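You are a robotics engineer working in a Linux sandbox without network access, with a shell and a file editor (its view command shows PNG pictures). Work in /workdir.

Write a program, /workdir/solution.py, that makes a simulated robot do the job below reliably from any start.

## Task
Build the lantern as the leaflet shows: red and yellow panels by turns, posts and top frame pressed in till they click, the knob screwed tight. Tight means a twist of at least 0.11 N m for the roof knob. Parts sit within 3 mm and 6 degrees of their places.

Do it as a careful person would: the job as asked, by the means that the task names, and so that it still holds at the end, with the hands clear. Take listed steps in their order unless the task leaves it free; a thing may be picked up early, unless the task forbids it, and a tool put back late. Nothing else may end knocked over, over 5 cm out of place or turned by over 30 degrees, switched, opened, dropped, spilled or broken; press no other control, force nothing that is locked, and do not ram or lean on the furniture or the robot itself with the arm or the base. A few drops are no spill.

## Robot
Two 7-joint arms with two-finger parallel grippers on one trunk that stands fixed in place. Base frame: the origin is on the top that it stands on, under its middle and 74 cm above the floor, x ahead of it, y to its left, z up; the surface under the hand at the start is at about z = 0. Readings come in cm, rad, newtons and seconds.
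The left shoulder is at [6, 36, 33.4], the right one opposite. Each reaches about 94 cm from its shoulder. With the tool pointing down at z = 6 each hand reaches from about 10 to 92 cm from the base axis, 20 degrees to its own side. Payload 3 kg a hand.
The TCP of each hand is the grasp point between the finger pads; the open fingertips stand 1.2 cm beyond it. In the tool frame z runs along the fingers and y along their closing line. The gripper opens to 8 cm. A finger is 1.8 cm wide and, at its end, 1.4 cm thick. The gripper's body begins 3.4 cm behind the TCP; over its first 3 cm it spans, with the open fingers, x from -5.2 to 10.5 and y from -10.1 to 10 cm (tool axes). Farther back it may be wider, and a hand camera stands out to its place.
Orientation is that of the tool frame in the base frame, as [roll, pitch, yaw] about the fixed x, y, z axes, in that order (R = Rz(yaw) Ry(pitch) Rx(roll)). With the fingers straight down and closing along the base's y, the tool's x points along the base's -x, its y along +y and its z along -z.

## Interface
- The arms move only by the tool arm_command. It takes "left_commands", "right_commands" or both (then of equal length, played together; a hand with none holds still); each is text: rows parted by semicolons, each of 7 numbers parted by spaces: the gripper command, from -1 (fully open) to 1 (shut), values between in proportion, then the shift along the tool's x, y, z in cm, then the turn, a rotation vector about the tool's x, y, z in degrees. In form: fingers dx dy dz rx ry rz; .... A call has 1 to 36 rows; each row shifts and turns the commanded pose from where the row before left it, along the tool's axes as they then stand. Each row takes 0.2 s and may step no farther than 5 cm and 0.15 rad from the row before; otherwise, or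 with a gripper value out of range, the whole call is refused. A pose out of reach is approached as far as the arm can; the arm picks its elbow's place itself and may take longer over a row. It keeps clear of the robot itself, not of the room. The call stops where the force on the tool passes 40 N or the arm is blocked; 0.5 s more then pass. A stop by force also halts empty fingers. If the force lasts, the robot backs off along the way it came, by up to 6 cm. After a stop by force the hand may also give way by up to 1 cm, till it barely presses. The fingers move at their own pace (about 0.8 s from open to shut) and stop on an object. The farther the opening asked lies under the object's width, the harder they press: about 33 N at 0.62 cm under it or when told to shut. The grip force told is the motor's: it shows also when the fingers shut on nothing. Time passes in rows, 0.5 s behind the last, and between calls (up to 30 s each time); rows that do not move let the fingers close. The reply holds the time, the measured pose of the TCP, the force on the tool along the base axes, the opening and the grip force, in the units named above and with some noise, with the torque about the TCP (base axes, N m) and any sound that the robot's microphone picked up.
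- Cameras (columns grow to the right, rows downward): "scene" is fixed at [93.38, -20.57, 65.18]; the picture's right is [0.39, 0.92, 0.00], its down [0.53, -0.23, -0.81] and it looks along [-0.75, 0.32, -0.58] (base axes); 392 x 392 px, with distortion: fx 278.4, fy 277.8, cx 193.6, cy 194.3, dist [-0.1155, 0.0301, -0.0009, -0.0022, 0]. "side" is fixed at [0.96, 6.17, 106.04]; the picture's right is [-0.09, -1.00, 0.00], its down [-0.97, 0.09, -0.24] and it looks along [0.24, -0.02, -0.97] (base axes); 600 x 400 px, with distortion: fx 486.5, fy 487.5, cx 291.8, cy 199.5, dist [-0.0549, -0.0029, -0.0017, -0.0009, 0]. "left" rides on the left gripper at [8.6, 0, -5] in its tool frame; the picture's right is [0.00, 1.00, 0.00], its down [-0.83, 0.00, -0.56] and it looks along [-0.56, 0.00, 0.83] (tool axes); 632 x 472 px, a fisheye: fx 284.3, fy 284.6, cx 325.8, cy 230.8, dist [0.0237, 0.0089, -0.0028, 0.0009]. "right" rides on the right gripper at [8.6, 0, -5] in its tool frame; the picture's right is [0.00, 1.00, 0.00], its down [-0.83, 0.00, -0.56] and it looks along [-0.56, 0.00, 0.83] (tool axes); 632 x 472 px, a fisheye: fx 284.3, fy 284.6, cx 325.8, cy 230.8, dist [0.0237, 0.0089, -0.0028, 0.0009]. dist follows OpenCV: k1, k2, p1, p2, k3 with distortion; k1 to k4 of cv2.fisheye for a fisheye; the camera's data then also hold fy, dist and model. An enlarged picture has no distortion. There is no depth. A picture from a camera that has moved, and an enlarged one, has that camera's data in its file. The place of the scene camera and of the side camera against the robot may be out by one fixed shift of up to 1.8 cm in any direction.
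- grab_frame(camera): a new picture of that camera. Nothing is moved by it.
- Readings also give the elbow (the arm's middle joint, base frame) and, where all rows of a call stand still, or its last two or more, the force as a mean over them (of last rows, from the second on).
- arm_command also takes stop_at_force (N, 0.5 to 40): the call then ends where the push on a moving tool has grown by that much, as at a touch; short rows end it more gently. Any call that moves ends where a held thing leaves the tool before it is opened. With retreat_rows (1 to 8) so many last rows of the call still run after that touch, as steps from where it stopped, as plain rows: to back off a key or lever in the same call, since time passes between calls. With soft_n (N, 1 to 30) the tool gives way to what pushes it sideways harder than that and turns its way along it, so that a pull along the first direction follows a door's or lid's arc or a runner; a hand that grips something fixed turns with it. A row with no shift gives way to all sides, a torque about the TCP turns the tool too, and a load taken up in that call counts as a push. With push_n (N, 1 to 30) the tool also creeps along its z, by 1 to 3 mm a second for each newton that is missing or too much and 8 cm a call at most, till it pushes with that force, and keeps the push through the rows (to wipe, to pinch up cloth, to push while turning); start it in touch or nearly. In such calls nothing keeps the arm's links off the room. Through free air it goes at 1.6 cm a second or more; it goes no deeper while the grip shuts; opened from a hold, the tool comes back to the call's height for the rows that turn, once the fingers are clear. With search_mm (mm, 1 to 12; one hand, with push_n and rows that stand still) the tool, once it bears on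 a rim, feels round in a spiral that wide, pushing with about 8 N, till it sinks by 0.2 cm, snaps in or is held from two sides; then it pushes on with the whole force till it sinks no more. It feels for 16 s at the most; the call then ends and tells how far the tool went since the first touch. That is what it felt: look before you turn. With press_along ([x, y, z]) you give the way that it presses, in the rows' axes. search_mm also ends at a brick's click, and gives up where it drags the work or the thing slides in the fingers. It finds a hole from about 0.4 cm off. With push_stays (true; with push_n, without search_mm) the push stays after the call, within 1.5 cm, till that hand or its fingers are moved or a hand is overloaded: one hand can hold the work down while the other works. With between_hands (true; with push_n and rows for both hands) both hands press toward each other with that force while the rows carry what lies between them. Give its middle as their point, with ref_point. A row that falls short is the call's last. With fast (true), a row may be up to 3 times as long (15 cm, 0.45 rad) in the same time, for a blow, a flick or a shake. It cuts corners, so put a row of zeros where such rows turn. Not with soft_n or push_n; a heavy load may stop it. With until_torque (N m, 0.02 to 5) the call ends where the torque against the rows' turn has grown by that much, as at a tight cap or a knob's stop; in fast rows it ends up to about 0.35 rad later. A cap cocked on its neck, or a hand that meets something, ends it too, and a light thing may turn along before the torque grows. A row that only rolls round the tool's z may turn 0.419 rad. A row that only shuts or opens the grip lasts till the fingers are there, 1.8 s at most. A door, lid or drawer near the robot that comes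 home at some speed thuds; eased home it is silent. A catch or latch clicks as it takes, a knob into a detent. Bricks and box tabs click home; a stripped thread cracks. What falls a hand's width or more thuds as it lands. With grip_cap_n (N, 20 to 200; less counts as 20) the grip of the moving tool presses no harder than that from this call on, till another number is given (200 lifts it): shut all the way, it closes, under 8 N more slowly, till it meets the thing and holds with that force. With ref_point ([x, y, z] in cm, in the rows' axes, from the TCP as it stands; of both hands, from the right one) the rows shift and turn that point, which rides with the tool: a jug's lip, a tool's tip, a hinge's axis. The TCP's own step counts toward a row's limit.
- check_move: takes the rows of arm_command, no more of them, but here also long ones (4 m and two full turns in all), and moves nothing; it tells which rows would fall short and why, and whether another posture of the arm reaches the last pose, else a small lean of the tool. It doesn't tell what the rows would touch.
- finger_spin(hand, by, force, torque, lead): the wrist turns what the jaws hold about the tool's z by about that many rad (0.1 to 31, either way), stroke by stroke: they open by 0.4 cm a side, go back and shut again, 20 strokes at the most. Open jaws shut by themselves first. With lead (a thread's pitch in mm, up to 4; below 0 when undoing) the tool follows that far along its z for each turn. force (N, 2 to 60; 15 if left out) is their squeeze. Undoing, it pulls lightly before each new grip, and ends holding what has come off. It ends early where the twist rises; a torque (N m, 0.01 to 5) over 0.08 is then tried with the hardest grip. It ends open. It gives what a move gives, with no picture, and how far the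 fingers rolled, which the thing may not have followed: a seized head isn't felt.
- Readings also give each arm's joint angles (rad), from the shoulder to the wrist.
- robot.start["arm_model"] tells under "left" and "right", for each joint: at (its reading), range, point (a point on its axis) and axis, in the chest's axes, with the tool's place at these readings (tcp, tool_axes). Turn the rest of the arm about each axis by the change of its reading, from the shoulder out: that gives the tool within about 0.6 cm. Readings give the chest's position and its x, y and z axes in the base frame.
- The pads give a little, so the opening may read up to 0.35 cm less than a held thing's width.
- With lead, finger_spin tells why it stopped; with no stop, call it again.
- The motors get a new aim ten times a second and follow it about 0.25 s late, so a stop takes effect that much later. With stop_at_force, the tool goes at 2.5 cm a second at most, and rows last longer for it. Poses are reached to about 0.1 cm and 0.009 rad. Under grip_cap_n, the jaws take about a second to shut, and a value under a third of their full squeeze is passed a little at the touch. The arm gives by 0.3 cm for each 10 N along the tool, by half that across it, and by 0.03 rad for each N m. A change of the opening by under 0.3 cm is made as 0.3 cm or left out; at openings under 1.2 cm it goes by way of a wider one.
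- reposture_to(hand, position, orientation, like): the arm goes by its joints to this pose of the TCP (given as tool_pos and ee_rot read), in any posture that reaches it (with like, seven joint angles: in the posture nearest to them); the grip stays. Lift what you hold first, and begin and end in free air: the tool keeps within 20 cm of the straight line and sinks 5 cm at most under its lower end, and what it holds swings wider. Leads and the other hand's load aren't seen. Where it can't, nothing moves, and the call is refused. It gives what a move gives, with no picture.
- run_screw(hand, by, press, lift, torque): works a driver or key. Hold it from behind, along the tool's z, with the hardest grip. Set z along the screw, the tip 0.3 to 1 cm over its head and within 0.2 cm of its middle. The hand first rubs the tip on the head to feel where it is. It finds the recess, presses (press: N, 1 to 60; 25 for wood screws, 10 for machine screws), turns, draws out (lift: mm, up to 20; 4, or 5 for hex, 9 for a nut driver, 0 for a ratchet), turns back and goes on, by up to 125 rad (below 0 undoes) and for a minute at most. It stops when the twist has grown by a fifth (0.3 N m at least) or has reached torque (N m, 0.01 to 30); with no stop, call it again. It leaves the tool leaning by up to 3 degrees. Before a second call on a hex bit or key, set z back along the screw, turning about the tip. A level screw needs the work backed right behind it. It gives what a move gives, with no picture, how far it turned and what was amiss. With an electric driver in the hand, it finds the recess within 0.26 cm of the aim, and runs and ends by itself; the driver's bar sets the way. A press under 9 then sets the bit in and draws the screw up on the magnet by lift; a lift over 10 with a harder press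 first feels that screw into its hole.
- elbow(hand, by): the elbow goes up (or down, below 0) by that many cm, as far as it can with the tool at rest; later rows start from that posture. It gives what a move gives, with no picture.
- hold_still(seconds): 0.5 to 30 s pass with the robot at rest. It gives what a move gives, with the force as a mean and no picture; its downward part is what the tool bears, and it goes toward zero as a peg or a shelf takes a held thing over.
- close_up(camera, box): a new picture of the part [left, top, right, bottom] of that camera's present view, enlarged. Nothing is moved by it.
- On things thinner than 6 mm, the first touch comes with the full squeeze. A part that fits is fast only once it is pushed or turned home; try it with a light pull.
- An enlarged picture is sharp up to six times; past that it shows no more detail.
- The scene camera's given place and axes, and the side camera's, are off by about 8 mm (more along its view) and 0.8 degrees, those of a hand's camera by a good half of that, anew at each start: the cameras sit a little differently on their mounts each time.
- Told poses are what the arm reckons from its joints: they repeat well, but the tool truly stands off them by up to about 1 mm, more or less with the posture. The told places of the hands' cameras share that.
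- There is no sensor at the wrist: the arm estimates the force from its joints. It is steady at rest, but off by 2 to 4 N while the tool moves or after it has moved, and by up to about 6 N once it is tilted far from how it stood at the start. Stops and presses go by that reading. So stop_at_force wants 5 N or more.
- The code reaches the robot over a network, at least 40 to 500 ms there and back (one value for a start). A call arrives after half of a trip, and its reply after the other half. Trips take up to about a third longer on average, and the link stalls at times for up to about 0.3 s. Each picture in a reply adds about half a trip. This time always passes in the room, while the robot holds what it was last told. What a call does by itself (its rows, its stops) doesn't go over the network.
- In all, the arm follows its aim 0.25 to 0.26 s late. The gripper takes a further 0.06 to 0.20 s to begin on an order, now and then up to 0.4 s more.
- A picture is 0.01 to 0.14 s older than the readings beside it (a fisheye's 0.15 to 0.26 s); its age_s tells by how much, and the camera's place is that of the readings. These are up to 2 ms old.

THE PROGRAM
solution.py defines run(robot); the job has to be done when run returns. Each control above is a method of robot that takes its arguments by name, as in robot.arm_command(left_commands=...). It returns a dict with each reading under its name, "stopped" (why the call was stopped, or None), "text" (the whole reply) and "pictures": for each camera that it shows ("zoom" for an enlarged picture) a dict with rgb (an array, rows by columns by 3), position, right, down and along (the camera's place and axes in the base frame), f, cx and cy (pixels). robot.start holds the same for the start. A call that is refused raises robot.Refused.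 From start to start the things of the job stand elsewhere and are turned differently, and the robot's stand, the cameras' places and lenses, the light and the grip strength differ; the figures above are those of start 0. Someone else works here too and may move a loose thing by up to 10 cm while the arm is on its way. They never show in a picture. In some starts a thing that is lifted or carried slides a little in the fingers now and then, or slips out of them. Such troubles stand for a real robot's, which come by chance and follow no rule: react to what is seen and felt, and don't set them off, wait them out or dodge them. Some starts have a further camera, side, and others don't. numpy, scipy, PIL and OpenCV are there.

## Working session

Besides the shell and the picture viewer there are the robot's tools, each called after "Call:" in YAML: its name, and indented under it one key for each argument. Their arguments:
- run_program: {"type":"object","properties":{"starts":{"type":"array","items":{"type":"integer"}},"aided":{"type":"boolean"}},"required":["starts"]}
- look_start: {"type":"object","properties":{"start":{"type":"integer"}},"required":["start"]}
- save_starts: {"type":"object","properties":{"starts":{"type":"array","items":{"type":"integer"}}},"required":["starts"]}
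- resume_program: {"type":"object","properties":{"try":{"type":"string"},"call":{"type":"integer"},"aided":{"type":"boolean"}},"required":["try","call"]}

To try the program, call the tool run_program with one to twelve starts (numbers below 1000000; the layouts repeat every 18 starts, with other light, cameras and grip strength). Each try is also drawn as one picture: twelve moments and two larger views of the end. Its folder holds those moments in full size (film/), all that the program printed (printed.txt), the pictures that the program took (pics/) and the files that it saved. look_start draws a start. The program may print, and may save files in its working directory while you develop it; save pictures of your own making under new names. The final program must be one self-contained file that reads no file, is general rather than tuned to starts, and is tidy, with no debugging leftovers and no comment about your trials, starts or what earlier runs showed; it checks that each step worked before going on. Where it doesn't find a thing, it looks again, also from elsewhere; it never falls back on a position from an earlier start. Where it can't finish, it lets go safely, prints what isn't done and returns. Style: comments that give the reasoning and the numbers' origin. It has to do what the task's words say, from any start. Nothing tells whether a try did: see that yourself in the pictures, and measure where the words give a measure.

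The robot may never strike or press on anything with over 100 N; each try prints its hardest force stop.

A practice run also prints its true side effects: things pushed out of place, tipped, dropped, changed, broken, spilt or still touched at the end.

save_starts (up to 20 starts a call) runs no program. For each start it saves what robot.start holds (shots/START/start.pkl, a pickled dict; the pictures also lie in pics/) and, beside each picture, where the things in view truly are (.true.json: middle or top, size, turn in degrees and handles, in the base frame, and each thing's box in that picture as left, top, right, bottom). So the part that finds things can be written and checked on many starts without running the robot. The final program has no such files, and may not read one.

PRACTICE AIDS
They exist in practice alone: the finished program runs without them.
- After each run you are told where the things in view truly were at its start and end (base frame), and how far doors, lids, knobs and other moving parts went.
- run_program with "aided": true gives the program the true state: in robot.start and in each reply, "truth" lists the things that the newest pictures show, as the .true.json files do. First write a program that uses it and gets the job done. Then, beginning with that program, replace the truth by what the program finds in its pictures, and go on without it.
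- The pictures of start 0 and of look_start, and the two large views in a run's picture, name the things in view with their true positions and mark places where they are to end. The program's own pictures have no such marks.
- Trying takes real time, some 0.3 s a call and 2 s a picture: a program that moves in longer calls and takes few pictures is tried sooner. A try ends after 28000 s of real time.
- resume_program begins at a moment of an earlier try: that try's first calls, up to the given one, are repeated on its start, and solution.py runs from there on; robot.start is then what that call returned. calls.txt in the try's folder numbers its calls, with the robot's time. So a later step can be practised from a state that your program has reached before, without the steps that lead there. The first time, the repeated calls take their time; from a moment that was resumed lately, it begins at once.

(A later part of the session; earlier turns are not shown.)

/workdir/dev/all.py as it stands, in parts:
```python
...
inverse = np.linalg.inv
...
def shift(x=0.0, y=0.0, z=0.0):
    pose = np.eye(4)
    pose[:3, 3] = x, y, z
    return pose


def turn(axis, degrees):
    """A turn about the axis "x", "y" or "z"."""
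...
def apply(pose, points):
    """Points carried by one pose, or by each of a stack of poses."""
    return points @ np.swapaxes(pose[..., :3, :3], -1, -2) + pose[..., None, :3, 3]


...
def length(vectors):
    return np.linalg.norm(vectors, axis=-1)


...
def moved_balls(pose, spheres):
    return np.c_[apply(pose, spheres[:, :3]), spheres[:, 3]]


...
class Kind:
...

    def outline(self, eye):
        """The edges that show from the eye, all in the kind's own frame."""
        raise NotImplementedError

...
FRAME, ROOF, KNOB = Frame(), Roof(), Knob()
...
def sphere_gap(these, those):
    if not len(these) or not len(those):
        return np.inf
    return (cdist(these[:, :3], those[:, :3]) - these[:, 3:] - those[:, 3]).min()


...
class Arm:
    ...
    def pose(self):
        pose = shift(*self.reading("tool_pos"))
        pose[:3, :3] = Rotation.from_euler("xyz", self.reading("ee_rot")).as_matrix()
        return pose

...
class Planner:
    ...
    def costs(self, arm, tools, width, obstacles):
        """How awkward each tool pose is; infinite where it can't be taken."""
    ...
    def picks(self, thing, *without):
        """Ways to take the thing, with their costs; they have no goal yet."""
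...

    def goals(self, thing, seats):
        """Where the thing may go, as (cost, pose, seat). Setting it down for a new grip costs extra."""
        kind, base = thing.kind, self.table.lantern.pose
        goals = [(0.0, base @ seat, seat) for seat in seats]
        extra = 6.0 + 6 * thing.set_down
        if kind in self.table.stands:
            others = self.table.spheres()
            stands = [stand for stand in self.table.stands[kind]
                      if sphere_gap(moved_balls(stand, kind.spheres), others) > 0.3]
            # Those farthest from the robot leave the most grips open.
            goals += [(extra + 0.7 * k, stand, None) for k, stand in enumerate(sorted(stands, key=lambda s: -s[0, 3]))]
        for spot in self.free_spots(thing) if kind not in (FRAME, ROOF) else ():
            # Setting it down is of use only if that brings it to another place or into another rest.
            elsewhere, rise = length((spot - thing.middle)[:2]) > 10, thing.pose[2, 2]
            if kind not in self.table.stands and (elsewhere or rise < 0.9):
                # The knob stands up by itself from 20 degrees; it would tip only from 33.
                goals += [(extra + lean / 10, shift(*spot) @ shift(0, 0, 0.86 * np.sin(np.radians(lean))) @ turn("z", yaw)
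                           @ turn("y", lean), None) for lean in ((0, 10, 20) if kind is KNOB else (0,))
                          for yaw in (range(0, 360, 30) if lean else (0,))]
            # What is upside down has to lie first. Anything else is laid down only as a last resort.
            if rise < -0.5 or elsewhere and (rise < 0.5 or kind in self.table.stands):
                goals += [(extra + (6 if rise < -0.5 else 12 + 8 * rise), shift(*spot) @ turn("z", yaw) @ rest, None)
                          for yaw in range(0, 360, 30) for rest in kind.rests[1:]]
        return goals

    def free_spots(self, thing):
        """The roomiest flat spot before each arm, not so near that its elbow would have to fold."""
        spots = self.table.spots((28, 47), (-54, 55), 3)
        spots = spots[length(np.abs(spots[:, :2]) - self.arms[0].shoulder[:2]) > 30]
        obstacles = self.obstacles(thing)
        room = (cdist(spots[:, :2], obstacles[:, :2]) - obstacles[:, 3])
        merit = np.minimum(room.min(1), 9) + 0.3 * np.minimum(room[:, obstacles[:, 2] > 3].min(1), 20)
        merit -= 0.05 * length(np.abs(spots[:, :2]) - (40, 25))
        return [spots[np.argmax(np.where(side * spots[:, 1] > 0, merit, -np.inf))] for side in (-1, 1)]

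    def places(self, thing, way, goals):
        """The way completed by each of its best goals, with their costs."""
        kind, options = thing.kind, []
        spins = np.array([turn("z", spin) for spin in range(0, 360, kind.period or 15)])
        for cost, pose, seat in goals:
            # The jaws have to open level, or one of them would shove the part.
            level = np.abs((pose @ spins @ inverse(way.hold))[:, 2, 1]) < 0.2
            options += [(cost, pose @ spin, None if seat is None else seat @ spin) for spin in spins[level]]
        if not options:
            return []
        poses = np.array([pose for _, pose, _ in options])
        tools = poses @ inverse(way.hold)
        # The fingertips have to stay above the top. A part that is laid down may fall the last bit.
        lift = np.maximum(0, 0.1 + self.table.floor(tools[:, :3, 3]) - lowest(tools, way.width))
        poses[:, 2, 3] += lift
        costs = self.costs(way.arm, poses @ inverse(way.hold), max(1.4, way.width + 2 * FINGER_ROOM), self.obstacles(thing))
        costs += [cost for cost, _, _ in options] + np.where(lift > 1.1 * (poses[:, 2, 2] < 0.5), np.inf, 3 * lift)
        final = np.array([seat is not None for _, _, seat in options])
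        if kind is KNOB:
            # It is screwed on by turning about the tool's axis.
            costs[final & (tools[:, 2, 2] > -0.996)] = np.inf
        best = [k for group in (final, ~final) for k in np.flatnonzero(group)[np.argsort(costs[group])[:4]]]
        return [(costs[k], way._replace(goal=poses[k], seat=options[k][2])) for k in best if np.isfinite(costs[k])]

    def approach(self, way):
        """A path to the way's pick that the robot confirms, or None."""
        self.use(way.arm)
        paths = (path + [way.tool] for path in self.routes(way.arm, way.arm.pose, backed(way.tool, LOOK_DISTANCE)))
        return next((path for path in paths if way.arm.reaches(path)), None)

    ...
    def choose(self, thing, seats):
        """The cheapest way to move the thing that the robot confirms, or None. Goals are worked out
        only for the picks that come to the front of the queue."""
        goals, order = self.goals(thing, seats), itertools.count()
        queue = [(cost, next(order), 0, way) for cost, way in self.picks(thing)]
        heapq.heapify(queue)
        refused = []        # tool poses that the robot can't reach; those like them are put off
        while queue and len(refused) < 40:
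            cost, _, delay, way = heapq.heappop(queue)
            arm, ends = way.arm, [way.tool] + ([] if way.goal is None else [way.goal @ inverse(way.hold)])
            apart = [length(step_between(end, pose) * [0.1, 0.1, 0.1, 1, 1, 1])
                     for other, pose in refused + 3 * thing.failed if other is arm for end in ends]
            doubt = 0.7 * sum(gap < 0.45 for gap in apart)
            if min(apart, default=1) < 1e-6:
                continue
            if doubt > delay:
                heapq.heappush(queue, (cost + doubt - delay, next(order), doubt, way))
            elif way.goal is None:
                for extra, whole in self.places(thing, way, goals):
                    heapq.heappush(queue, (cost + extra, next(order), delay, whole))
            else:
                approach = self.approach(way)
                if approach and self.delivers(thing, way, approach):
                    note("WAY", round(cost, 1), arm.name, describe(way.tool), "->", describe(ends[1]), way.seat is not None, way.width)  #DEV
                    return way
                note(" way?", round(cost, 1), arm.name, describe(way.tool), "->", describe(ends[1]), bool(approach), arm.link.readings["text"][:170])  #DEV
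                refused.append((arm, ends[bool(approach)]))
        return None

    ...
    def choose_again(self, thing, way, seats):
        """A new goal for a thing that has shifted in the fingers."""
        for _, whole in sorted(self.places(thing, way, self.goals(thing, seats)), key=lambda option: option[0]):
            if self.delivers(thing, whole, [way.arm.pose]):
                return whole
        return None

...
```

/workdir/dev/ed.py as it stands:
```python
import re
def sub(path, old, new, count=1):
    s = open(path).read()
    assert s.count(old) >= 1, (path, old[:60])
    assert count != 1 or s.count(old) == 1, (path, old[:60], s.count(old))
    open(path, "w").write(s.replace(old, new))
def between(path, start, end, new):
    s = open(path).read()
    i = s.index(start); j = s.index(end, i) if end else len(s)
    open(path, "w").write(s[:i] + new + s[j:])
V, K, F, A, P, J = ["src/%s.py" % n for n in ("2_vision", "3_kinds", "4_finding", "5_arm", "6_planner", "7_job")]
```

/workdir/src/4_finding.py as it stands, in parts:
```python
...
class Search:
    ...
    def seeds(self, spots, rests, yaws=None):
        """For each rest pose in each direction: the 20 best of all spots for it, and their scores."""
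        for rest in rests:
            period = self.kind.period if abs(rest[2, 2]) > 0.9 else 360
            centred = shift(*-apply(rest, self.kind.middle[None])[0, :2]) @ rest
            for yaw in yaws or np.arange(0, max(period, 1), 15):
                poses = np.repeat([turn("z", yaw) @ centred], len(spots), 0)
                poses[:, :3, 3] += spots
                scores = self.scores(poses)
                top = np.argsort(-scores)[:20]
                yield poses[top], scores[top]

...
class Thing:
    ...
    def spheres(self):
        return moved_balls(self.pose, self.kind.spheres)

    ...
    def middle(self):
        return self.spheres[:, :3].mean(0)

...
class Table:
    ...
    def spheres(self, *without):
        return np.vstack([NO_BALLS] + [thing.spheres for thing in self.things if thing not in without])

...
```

View /workdir/start0/pics/000_scene.png

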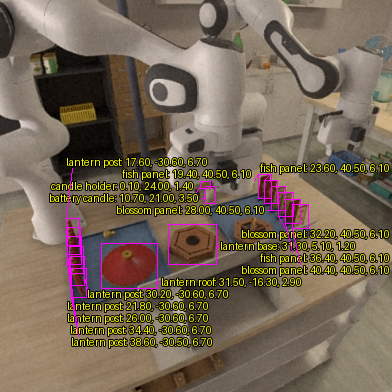

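```bash
cd /workdir && cat > /tmp/e1.py <<'E'
exec(open("dev/ed.py").read())
sub(K,'''    def outline(self, eye):
        """The edges that show from the eye''','''    def centred(self, rest):
        """The rest pose with the part's middle over the origin."""
        return shift(*-apply(rest, self.middle[None])[0, :2]) @ rest

    def outline(self, eye):
        """The edges that show from the eye''')
sub(F,'''            centred = shift(*-apply(rest, self.kind.middle[None])[0, :2]) @ rest
''','')
sub(F,'''np.repeat([turn("z", yaw) @ centred], len(spots), 0)''','''np.repeat([turn("z", yaw) @ self.kind.centred(rest)], len(spots), 0)''')
between(P,'    def goals(self, thing, seats):','    def free_spots','''    def goals(self, thing, seats):
        """Where the thing may go: groups of (cost, pose, seat), the cheapest first in each.
        Setting it down for a new grip costs extra."""
        kind, base, rise = thing.kind, self.table.lantern.pose, thing.pose[2, 2]
        extra, upright, laid = 6.0 + 6 * thing.set_down, [], []
        if kind in self.table.stands:
            others = self.table.spheres()
            stands = [stand for stand in self.table.stands[kind]
                      if sphere_gap(moved_balls(stand, kind.spheres), others) > 0.3]
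            # Those farthest from the robot leave the most grips open.
            upright += [(extra + 0.7 * k, stand, None) for k, stand in enumerate(sorted(stands, key=lambda s: -s[0, 3]))]
        for spot in self.free_spots(thing) if kind.small else ():
            # Setting it down is of use only if that brings it to another place or into another rest.
            elsewhere = length((spot - thing.middle)[:2]) > 10
            if kind not in self.table.stands and (elsewhere or rise < 0.9):
                # The knob stands up by itself from 20 degrees; it would tip only from 33.
                upright += [(extra + lean / 10, shift(*spot) @ shift(0, 0, 0.86 * np.sin(np.radians(lean)))
                             @ turn("z", yaw) @ turn("y", lean), None)
                            for lean in ((0, 10, 20) if kind is KNOB else (0,))
                            for yaw in (range(0, 360, 15) if lean else (0,))]
            # What is upside down has to lie first. Anything else is laid down only as a last resort.
            if rise < -0.5 or elsewhere and (rise < 0.5 or kind in self.table.stands):
                laid += [(extra + (6 if rise < -0.5 else 12 + 8 * rise),
                          shift(*spot) @ turn("z", yaw) @ kind.centred(rest), None)
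                         for yaw in range(0, 360, 30) for rest in kind.rests[1:]]
        return [group for group in ([(0.0, base @ seat, seat) for seat in seats], upright, laid) if group]

''')
sub(P,'np.minimum(room.min(1), 9)','np.minimum(room.min(1), 7)')
sub(P,'''            level = np.abs((pose @ spins @ inverse(way.hold))[:, 2, 1]) < 0.2
''','''            slant = np.abs((pose @ spins @ inverse(way.hold))[:, 2, 1])
            level = slant < min(0.2, slant.min() + 0.03)
''')
between(P,'''        final = np.array([seat is not None''','''    def approach''','''        if kind is KNOB and options[0][2] is not None:
            costs[tools[:, 2, 2] > -0.996] = np.inf       # it is screwed on by turning about the tool's axis
        return [(costs[k], way._replace(goal=poses[k], seat=options[k][2]))
                for k in np.argsort(costs)[:4] if np.isfinite(costs[k])]

''')
sub(P,'"""The way completed by each of its best goals, with their costs."""','"""The way completed by each of the best goals of a group, with their costs."""')
sub(P,'''        goals, order = self.goals(thing, seats), itertools.count()
        queue = [(cost, next(order), 0, way) for cost, way in self.picks(thing)]
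''','''        groups, order = self.goals(thing, seats), itertools.count()
        queue = [(cost + goals[0][0], next(order), 0, way, goals) for cost, way in self.picks(thing) for goals in groups]
''')
sub(P,'cost, _, delay, way = heapq.heappop(queue)','cost, _, delay, way, goals = heapq.heappop(queue)')
sub(P,'next(order), doubt, way))','next(order), doubt, way, goals))')
sub(P,'heapq.heappush(queue, (cost + extra, next(order), delay, whole))','heapq.heappush(queue, (cost - goals[0][0] + extra, next(order), delay, whole, None))')
sub(P,'''        for _, whole in sorted(self.places(thing, way, self.goals(thing, seats)), key=lambda option: option[0]):
''','''        options = [option for goals in self.goals(thing, seats) for option in self.places(thing, way, goals)]
        for _, whole in sorted(options, key=lambda option: option[0]):
''')
E
python3 /tmp/e1.py && (time python3 dev/t8.py 10 > /tmp/d10.txt & time python3 dev/t8.py 11 > /tmp/d11.txt; wait; cut -c1-170 /tmp/d10.txt /tmp/d11.txt)
```

```text
LAYOUT 10
candle h   2 WAY 4.0 left (31.96 51.78 2.60 t0.0 h129 y-51) -> (30.74 4.09 3.80 t0.0 h-173 y7) True 4.5
candle     3 WAY 2.0 left (57.40 30.00 4.05 t10.0 h112 y-68) -> (30.74 4.09 5.55 t10.0 h-8 y172) True 3.6
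post       6 WAY 1.2 right (38.06 -31.21 10.00 t20.0 h14 y-166) -> (25.95 0.47 10.60 t20.0 h67 y-113) True 1.2
post       8 WAY 1.5 left (33.86 -31.15 10.00 t0.0 h-46 y134) -> (31.48 -1.86 10.60 t0.0 h-143 y37) True 1.2
post      10 WAY 1.4 left (29.66 -31.09 10.00 t0.0 h134 y-46) -> (36.26 1.76 10.60 t0.0 h-23 y157) True 1.2
post      12 WAY 1.6 left (25.46 -31.03 10.00 t5.0 h14 y-166) -> (35.52 7.72 10.60 t5.0 h-53 y127) True 1.2
post      14 WAY 2.3 left (21.26 -30.97 10.00 t20.0 h29 y-151) -> (29.99 10.05 10.60 t20.0 h-8 y172) True 1.2
post      16 WAY 5.2 left (17.06 -30.91 10.00 t30.0 h29 y-151) -> (25.21 6.43 10.60 t30.0 h-83 y97) True 1.2
red pane  16 WAY 3.6 left (36.14 40.56 9.50 t0.0 h90 y-90) -> (33.87 -0.05 10.10 t0.0 h-143 y37) True 0.3
red pane  17 WAY 12.8 left (23.54 40.46 10.20 t30.0 h0 y0) -> (36.14 40.56 10.20 t30.0 h0 y0) False 4.4
red pane  17 WAY 3.9 left (36.14 40.56 9.50 t0.0 h90 y-90) -> (32.76 8.88 10.10 t0.0 h-23 y157) True 0.3
red pane  18 WAY 20.1 left (19.34 40.43 11.60 t45.0 h0 y0) -> (36.14 40.56 11.60 t45.0 h0 y0) False 4.4
red pane  18 WAY 4.0 left (36.14 40.56 9.50 t0.0 h90 y-90) -> (25.58 3.45 10.10 t0.0 h97 y-83) True 0.3
yellow p  18 WAY 1.2 left (40.34 40.59 9.50 t0.0 h90 y-90) -> (28.72 -0.69 10.10 t0.0 h-23 y157) True 0.3
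yellow p  18 WAY 5.0 right (31.94 40.53 10.20 t10.0 h-90 y90) -> (27.60 8.24 10.80 t10.0 h-143 y37) True 0.3
yellow p  19 WAY 3.6 right (27.74 40.49 9.50 t5.0 h-90 y-90) -> (35.89 4.74 10.10 t5.0 h97 y97) True 0.3
top fram  19 WAY 1.3 right (33.73 24.38 4.30 t0.0 h162 y-18) -> (30.74 4.09 16.10 t0.0 h7 y-173) True 2.2
roof      20 WAY 0.8 left (31.78 -17.26 5.20 t0.0 h-157 y23) -> (30.74 4.09 18.20 t0.0 h-173 y7) True 3.0
knob      29 WAY 20.6 left (5.46 -11.42 1.42 t5.0 h-79 y101) -> (39.82 53.90 1.42 t5.0 h30 y-150) False 2.55
knob      34 WAY 20.6 left (39.82 53.90 1.59 t20.0 h-150 y30) -> (39.82 53.90 1.76 t50.0 h30 y30) False 2.55
knob      34 WAY 0.3 left (40.00 54.00 1.45 t0.0 h30 y-150) -> (30.74 4.09 20.29 t0.0 h172 y-8) True 2.55
LAYOUT 11
candle h   5 WAY 3.3 right (20.19 13.23 2.60 t0.0 h171 y-9) -> (36.25 5.58 3.80 t0.0 h151 y-29) True 4.5
candle  NONE (18.70 40.30 0.00 T0.0 y101.0)
  in the way red panel (29.20 40.48 0.60 T0.0 y90.5)
red pane   6 WAY 31.2 left (29.20 40.48 9.50 t70.0 h91 y91) -> (40.00 57.40 2.20 t20.0 h90 y-90) False 0.3
candle     7 WAY 8.7 left (18.70 40.30 4.05 t35.0 h41 y-139) -> (36.25 5.58 5.55 t35.0 h31 y-149) True 3.6
post       8 WAY 0.1 right (48.93 -30.97 10.00 t0.0 h1 y-179) -> (31.08 2.52 10.60 t0.0 h61 y-119) True 1.2
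post      10 WAY 0.4 right (44.73 -31.02 10.00 t0.0 h16 y-164) -> (36.31 -0.42 10.60 t0.0 h136 y-44) True 1.2
post      11 WAY 1.1 right (40.53 -31.07 10.00 t10.0 h1 y-179) -> (31.02 8.52 10.60 t10.0 h-119 y61) True 1.2
post      13 WAY 1.5 left (36.33 -31.12 10.00 t0.0 h-44 y136) -> (41.41 8.64 10.60 t0.0 h-134 y46) True 1.2
post      14 WAY 1.6 left (32.13 -31.16 10.00 t0.0 h166 y-14) -> (41.48 2.64 10.60 t0.0 h-134 y46) True 1.2
post      16 WAY 1.6 left (27.93 -31.21 10.00 t5.0 h76 y-104) -> (36.18 11.58 10.60 t5.0 h-14 y166) True 1.2
red pane  16 WAY 9.0 left (40.00 58.80 2.40 t60.0 h90 y90) -> (38.97 10.01 11.50 t30.0 h-29 y151) True 0.3
red pane  17 WAY 1.8 left (46.00 40.64 9.50 t0.0 h-89 y91) -> (38.89 1.11 10.10 t0.0 h-149 y31) True 0.3
red pane  17 WAY 4.7 left (33.40 40.52 9.50 t0.0 h91 y-89) -> (31.05 5.52 10.10 t0.0 h91 y-89) True 0.3
yellow p  17 WAY 0.2 left (50.20 40.67 9.50 t0.0 h-89 y91) -> (33.70 1.05 10.10 t0.0 h-29 y151) True 0.3
yellow p  18 WAY 2.3 left (41.80 40.60 9.50 t0.0 h91 y-89) -> (41.44 5.64 10.10 t0.0 h91 y-89) True 0.3
yellow p  18 WAY 2.2 left (37.60 40.56 9.50 t0.0 h-89 y91) -> (33.60 10.05 10.10 t0.0 h31 y-149) True 0.3
top fram  18 WAY 0.2 left (44.71 26.36 4.30 t0.0 h17 y-163) -> (36.25 5.58 16.10 t0.0 h-44 y136) True 2.2
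roof      19 WAY 0.4 right (41.16 -15.39 5.20 t0.0 h-5 y175) -> (36.25 5.58 18.20 t0.0 h151 y-29) True 3.0
knob      37 WAY 12.9 left (15.91 -8.81 1.59 t20.0 h176 y-4) -> (39.85 30.15 2.36 t50.0 h-45 y-45) False 2.55
knob      38 WAY 0.7 left (40.00 30.00 2.05 t0.0 h-60 y120) -> (36.25 5.58 20.29 t0.0 h-44 y136) True 2.55
real	0m35.316s
user	0m34.638s
sys	0m0.180s

real	0m38.728s
user	1m12.918s
sys	0m0.368s
```

```bash
cd /workdir && python3 dev/build.py
```

```text
2308 lines
```

Call:
run_program:
  starts: [54,64,83,89]
  aided: true

```text
start 54: the program ran to its end; ended at 1721 s after 1124 calls; force stops 0; side effects: none; picture: runs/035_start54/film.png
truly, at the start (base frame, cm): lantern base middle [31.3, 5.1, 1.2], turned -92.0 degrees; candle holder middle [0.1, 24.0, 1.4], turned 71.0 degrees; battery candle middle [10.7, 21.0, 3.5], turned 17.0 degrees; fish panel middle [19.4, 40.5, 6.1], turned -90.0 degrees; blossom panel middle [28.0, 40.5, 6.1], turned -90.0 degrees; fish panel middle [23.6, 40.5, 6.1], turned -90.0 degrees; blossom panel middle [32.2, 40.5, 6.1], turned -90.0 degrees; fish panel middle [36.4, 40.5, 6.1], turned -90.0 degrees; blossom panel middle [40.4, 40.5, 6.1], turned -90.0 degrees; lantern roof middle [31.5, -16.3, 2.9], turned -90.0 degrees; lantern post middle [17.6, -30.6, 6.7], turned -90.0 degrees; lantern post middle [21.8, -30.6, 6.7], turned -90.0 degrees; lantern post middle [26.0, -30.6, 6.7], turned -90.0 degrees; lantern post middle [30.2, -30.6, 6.7], turned -90.0 degrees; lantern post middle [34.4, -30.6, 6.7], turned -90.0 degrees; lantern post middle [38.6, -30.5, 6.7], turned -90.0 degrees
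truly, at the end (base frame, cm): lantern base middle [31.2, 5.0, 1.2], turned -91.0 degrees; candle holder middle [31.3, 4.9, 2.6], turned 151.0 degrees; battery candle middle [31.3, 5.0, 5.0], turned -58.0 degrees; fish panel middle [25.6, 5.1, 6.7], turned 89.0 degrees; blossom panel middle [28.5, 9.9, 6.7], turned -151.0 degrees; fish panel middle [33.9, 9.5, 6.7], turned -31.0 degrees; blossom panel middle [28.6, 0.5, 6.7], turned 150.0 degrees; fish panel middle [33.6, 0.8, 6.7], turned -151.0 degrees; blossom panel middle [36.0, 4.9, 6.7], turned -91.0 degrees; lantern roof middle [31.3, 5.0, 15.9], turned -84.0 degrees; lantern post middle [26.1, 8.0, 7.3], turned 149.0 degrees; lantern post middle [31.3, 11.0, 7.3], turned -135.0 degrees; lantern post middle [26.0, 2.0, 7.3], turned -165.0 degrees; lantern post middle [36.4, 1.9, 7.3], turned -151.0 degrees; lantern post middle [36.5, 7.9, 7.3], turned -42.0 degrees; lantern post middle [31.2, -1.0, 7.3], turned -30.0 degrees
The lantern is built.

start 64: the program ran to its end; ended at 1404 s after 943 calls; force stops 0; side effects: none; picture: runs/035_start64/film.png
truly, at the start (base frame, cm): lantern base middle [30.5, 4.4, 1.2], turned -86.0 degrees; candle holder middle [32.1, 52.2, 1.4], turned -133.0 degrees; battery candle middle [57.4, 30.0, 3.5], turned 157.0 degrees; fish panel middle [19.4, 40.5, 6.1], turned -90.0 degrees; blossom panel middle [28.1, 40.5, 6.1], turned -90.0 degrees; fish panel middle [23.6, 40.5, 6.1], turned -90.0 degrees; blossom panel middle [32.3, 40.5, 6.1], turned -90.0 degrees; fish panel middle [36.5, 40.5, 6.1], turned -90.0 degrees; blossom panel middle [40.4, 40.5, 6.1], turned -90.0 degrees; lantern roof middle [31.5, -17.2, 2.9], turned -90.0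 degrees; lantern post middle [17.5, -31.5, 6.7], turned -90.0 degrees; lantern post middle [21.7, -31.5, 6.7], turned -90.0 degrees; lantern post middle [25.9, -31.5, 6.7], turned -90.0 degrees; lantern post middle [30.1, -31.5, 6.7], turned -90.0 degrees; lantern post middle [34.3, -31.5, 6.7], turned -90.0 degrees; lantern post middle [38.5, -31.5, 6.7], turned -90.0 degrees
truly, at the end (base frame, cm): lantern base middle [30.5, 4.5, 1.2], turned -86.0 degrees; candle holder middle [30.5, 4.5, 2.6], turned -46.0 degrees; battery candle middle [30.4, 4.4, 5.0], turned 71.0 degrees; fish panel middle [25.3, 4.0, 6.7], turned -86.0 degrees; blossom panel middle [27.4, 9.1, 6.7], turned -146.0 degrees; fish panel middle [32.7, 9.2, 6.7], turned 154.0 degrees; blossom panel middle [36.1, 4.9, 6.7], turned -86.0 degrees; fish panel middle [33.5, 0.2, 6.7], turned 35.0 degrees; blossom panel middle [28.3, -0.3, 6.7], turned -25.0 degrees; lantern roof middle [30.5, 4.5, 15.9], turned -159.0 degrees; lantern post middle [25.1, 7.1, 7.3], turned 155.0 degrees; lantern post middle [30.0, 10.4, 7.3], turned -115.0 degrees; lantern post middle [35.4, 7.8, 7.3], turned -160.0 degrees; lantern post middle [35.9, 1.9, 7.3], turned 80.0 degrees; lantern post middle [30.9, -1.5, 7.3], turned -40.0 degrees; lantern post middle [25.5, 1.1, 7.3], turned -10.0 degrees
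Trying again: the red panel isn't where it was.
Trying again: the hand met something on its way to the red panel.
The lantern is built.

start 83: the program ran to its end; ended at 1518 s after 863 calls; force stops 0; side effects: none; picture: runs/035_start83/film.png
truly, at the start (base frame, cm): lantern base middle [36.5, 5.5, 1.2], turned -87.0 degrees; candle holder middle [20.2, 13.4, 1.4], turned 142.0 degrees; battery candle middle [18.7, 40.3, 3.5], turned 101.0 degrees; fish panel middle [29.4, 40.5, 6.1], turned -90.0 degrees; blossom panel middle [38.1, 40.5, 6.1], turned -90.0 degrees; fish panel middle [33.6, 40.5, 6.1], turned -90.0 degrees; blossom panel middle [42.3, 40.5, 6.1], turned -90.0 degrees; fish panel middle [46.5, 40.5, 6.1], turned -90.0 degrees; blossom panel middle [50.4, 40.5, 6.1], turned -90.0 degrees; lantern roof middle [40.9, -15.8, 2.9], turned 6.0 degrees; lantern post middle [27.5, -31.5, 6.7], turned -90.0 degrees; lantern post middle [31.7, -31.5, 6.7], turned -90.0 degrees; lantern post middle [35.9, -31.5, 6.7], turned -90.0 degrees; lantern post middle [40.1, -31.5, 6.7], turned -90.0 degrees; lantern post middle [44.3, -31.5, 6.7], turned -90.0 degrees; lantern post middle [48.5, -31.5, 6.7], turned -90.0 degrees
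truly, at the end (base frame, cm): lantern base middle [36.4, 5.4, 1.2], turned -88.0 degrees; candle holder middle [36.4, 5.4, 2.6], turned 126.0 degrees; battery candle middle [36.5, 5.5, 5.0], turned 58.0 degrees; fish panel middle [41.8, 5.6, 6.7], turned -88.0 degrees; blossom panel middle [38.1, 40.5, 6.1], turned -90.0 degrees; fish panel middle [33.6, 10.0, 6.7], turned -147.0 degrees; blossom panel middle [35.0, 22.9, 1.4], turned 153.0 degrees; fish panel middle [34.1, 0.9, 6.7], turned 153.0 degrees; blossom panel middle [38.8, 10.1, 6.7], turned 152.0 degrees; lantern roof middle [40.9, -15.8, 2.9], turned 6.0 degrees; lantern post middle [36.2, 11.4, 7.3], turned -178.0 degrees; lantern post middle [41.5, 8.6, 7.3], turned 138.0 degrees; lantern post middle [41.7, 2.6, 7.3], turned 139.0 degrees; lantern post middle [31.1, 8.2, 7.3], turned 139.0 degrees; lantern post middle [36.7, -0.6, 7.3], turned -72.0 degrees; lantern post middle [31.4, 2.2, 7.3], turned 62.0 degrees
Trying again: the candle holder slipped out.
Trying again: the yellow panel slipped out.
Stopped, as the yellow panel couldn't be put in. Not put in: yellow panel, yellow panel, top frame, roof, knob.

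start 89: the program ran to its end; ended at 2214 s after 1452 calls; force stops 0; side effects: none; picture: runs/035_start89/film.png
truly, at the start (base frame, cm): lantern base middle [27.8, -5.6, 1.2], turned -84.0 degrees; candle holder middle [42.5, 37.6, 1.4], turned -62.0 degrees; battery candle middle [0.2, 11.6, 3.5], turned -55.0 degrees; fish panel middle [19.4, 30.4, 6.1], turned -89.0 degrees; blossom panel middle [27.5, 30.4, 6.1], turned -89.0 degrees; fish panel middle [23.6, 30.4, 6.1], turned -89.0 degrees; blossom panel middle [31.7, 30.5, 6.1], turned -89.0 degrees; fish panel middle [35.9, 30.5, 6.1], turned -89.0 degrees; blossom panel middle [40.4, 30.6, 6.1], turned -89.0 degrees; lantern roof middle [31.1, -26.2, 2.9], turned 95.0 degrees; lantern post middle [17.5, -41.5, 6.7], turned -90.0 degrees; lantern post middle [21.7, -41.5, 6.7], turned -90.0 degrees; lantern post middle [25.9, -41.5, 6.7], turned -90.0 degrees; lantern post middle [30.1, -41.5, 6.7], turned -90.0 degrees; lantern post middle [34.3, -41.5, 6.7], turned -90.0 degrees; lantern post middle [38.5, -41.5, 6.7], turned -90.0 degrees
truly, at the end (base frame, cm): lantern base middle [27.7, -5.5, 1.2], turned -84.0 degrees; candle holder middle [27.8, -5.5, 2.6], turned -131.0 degrees; battery candle middle [27.9, -5.5, 5.0], turned -94.0 degrees; fish panel middle [25.2, 29.8, 2.4], turned -89.0 degrees; blossom panel middle [46.0, 51.0, 2.2], turned 179.0 degrees; fish panel middle [30.8, -9.7, 6.7], turned 36.0 degrees; blossom panel middle [39.9, 30.6, 6.1], turned -89.0 degrees; fish panel middle [29.9, -0.8, 6.7], turned -23.0 degrees; blossom panel middle [35.8, 30.6, 6.1], turned -89.0 degrees; lantern roof middle [31.0, -26.2, 2.9], turned 95.0 degrees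; lantern post middle [22.9, -9.1, 7.3], turned 66.0 degrees; lantern post middle [32.6, -2.0, 7.3], turned -25.0 degrees; lantern post middle [27.1, 0.4, 7.3], turned -9.0 degrees; lantern post middle [28.4, -11.5, 7.3], turned -54.0 degrees; lantern post middle [33.2, -8.0, 7.3], turned -54.0 degrees; lantern post middle [22.3, -3.1, 7.3], turned -24.0 degrees
Trying again: the red panel slipped out.
Trying again: the yellow panel doesn't go in.
Stopped, as the red panel couldn't be put in. Not put in: red panel, yellow panel, yellow panel, yellow panel, top frame, roof, knob.
```

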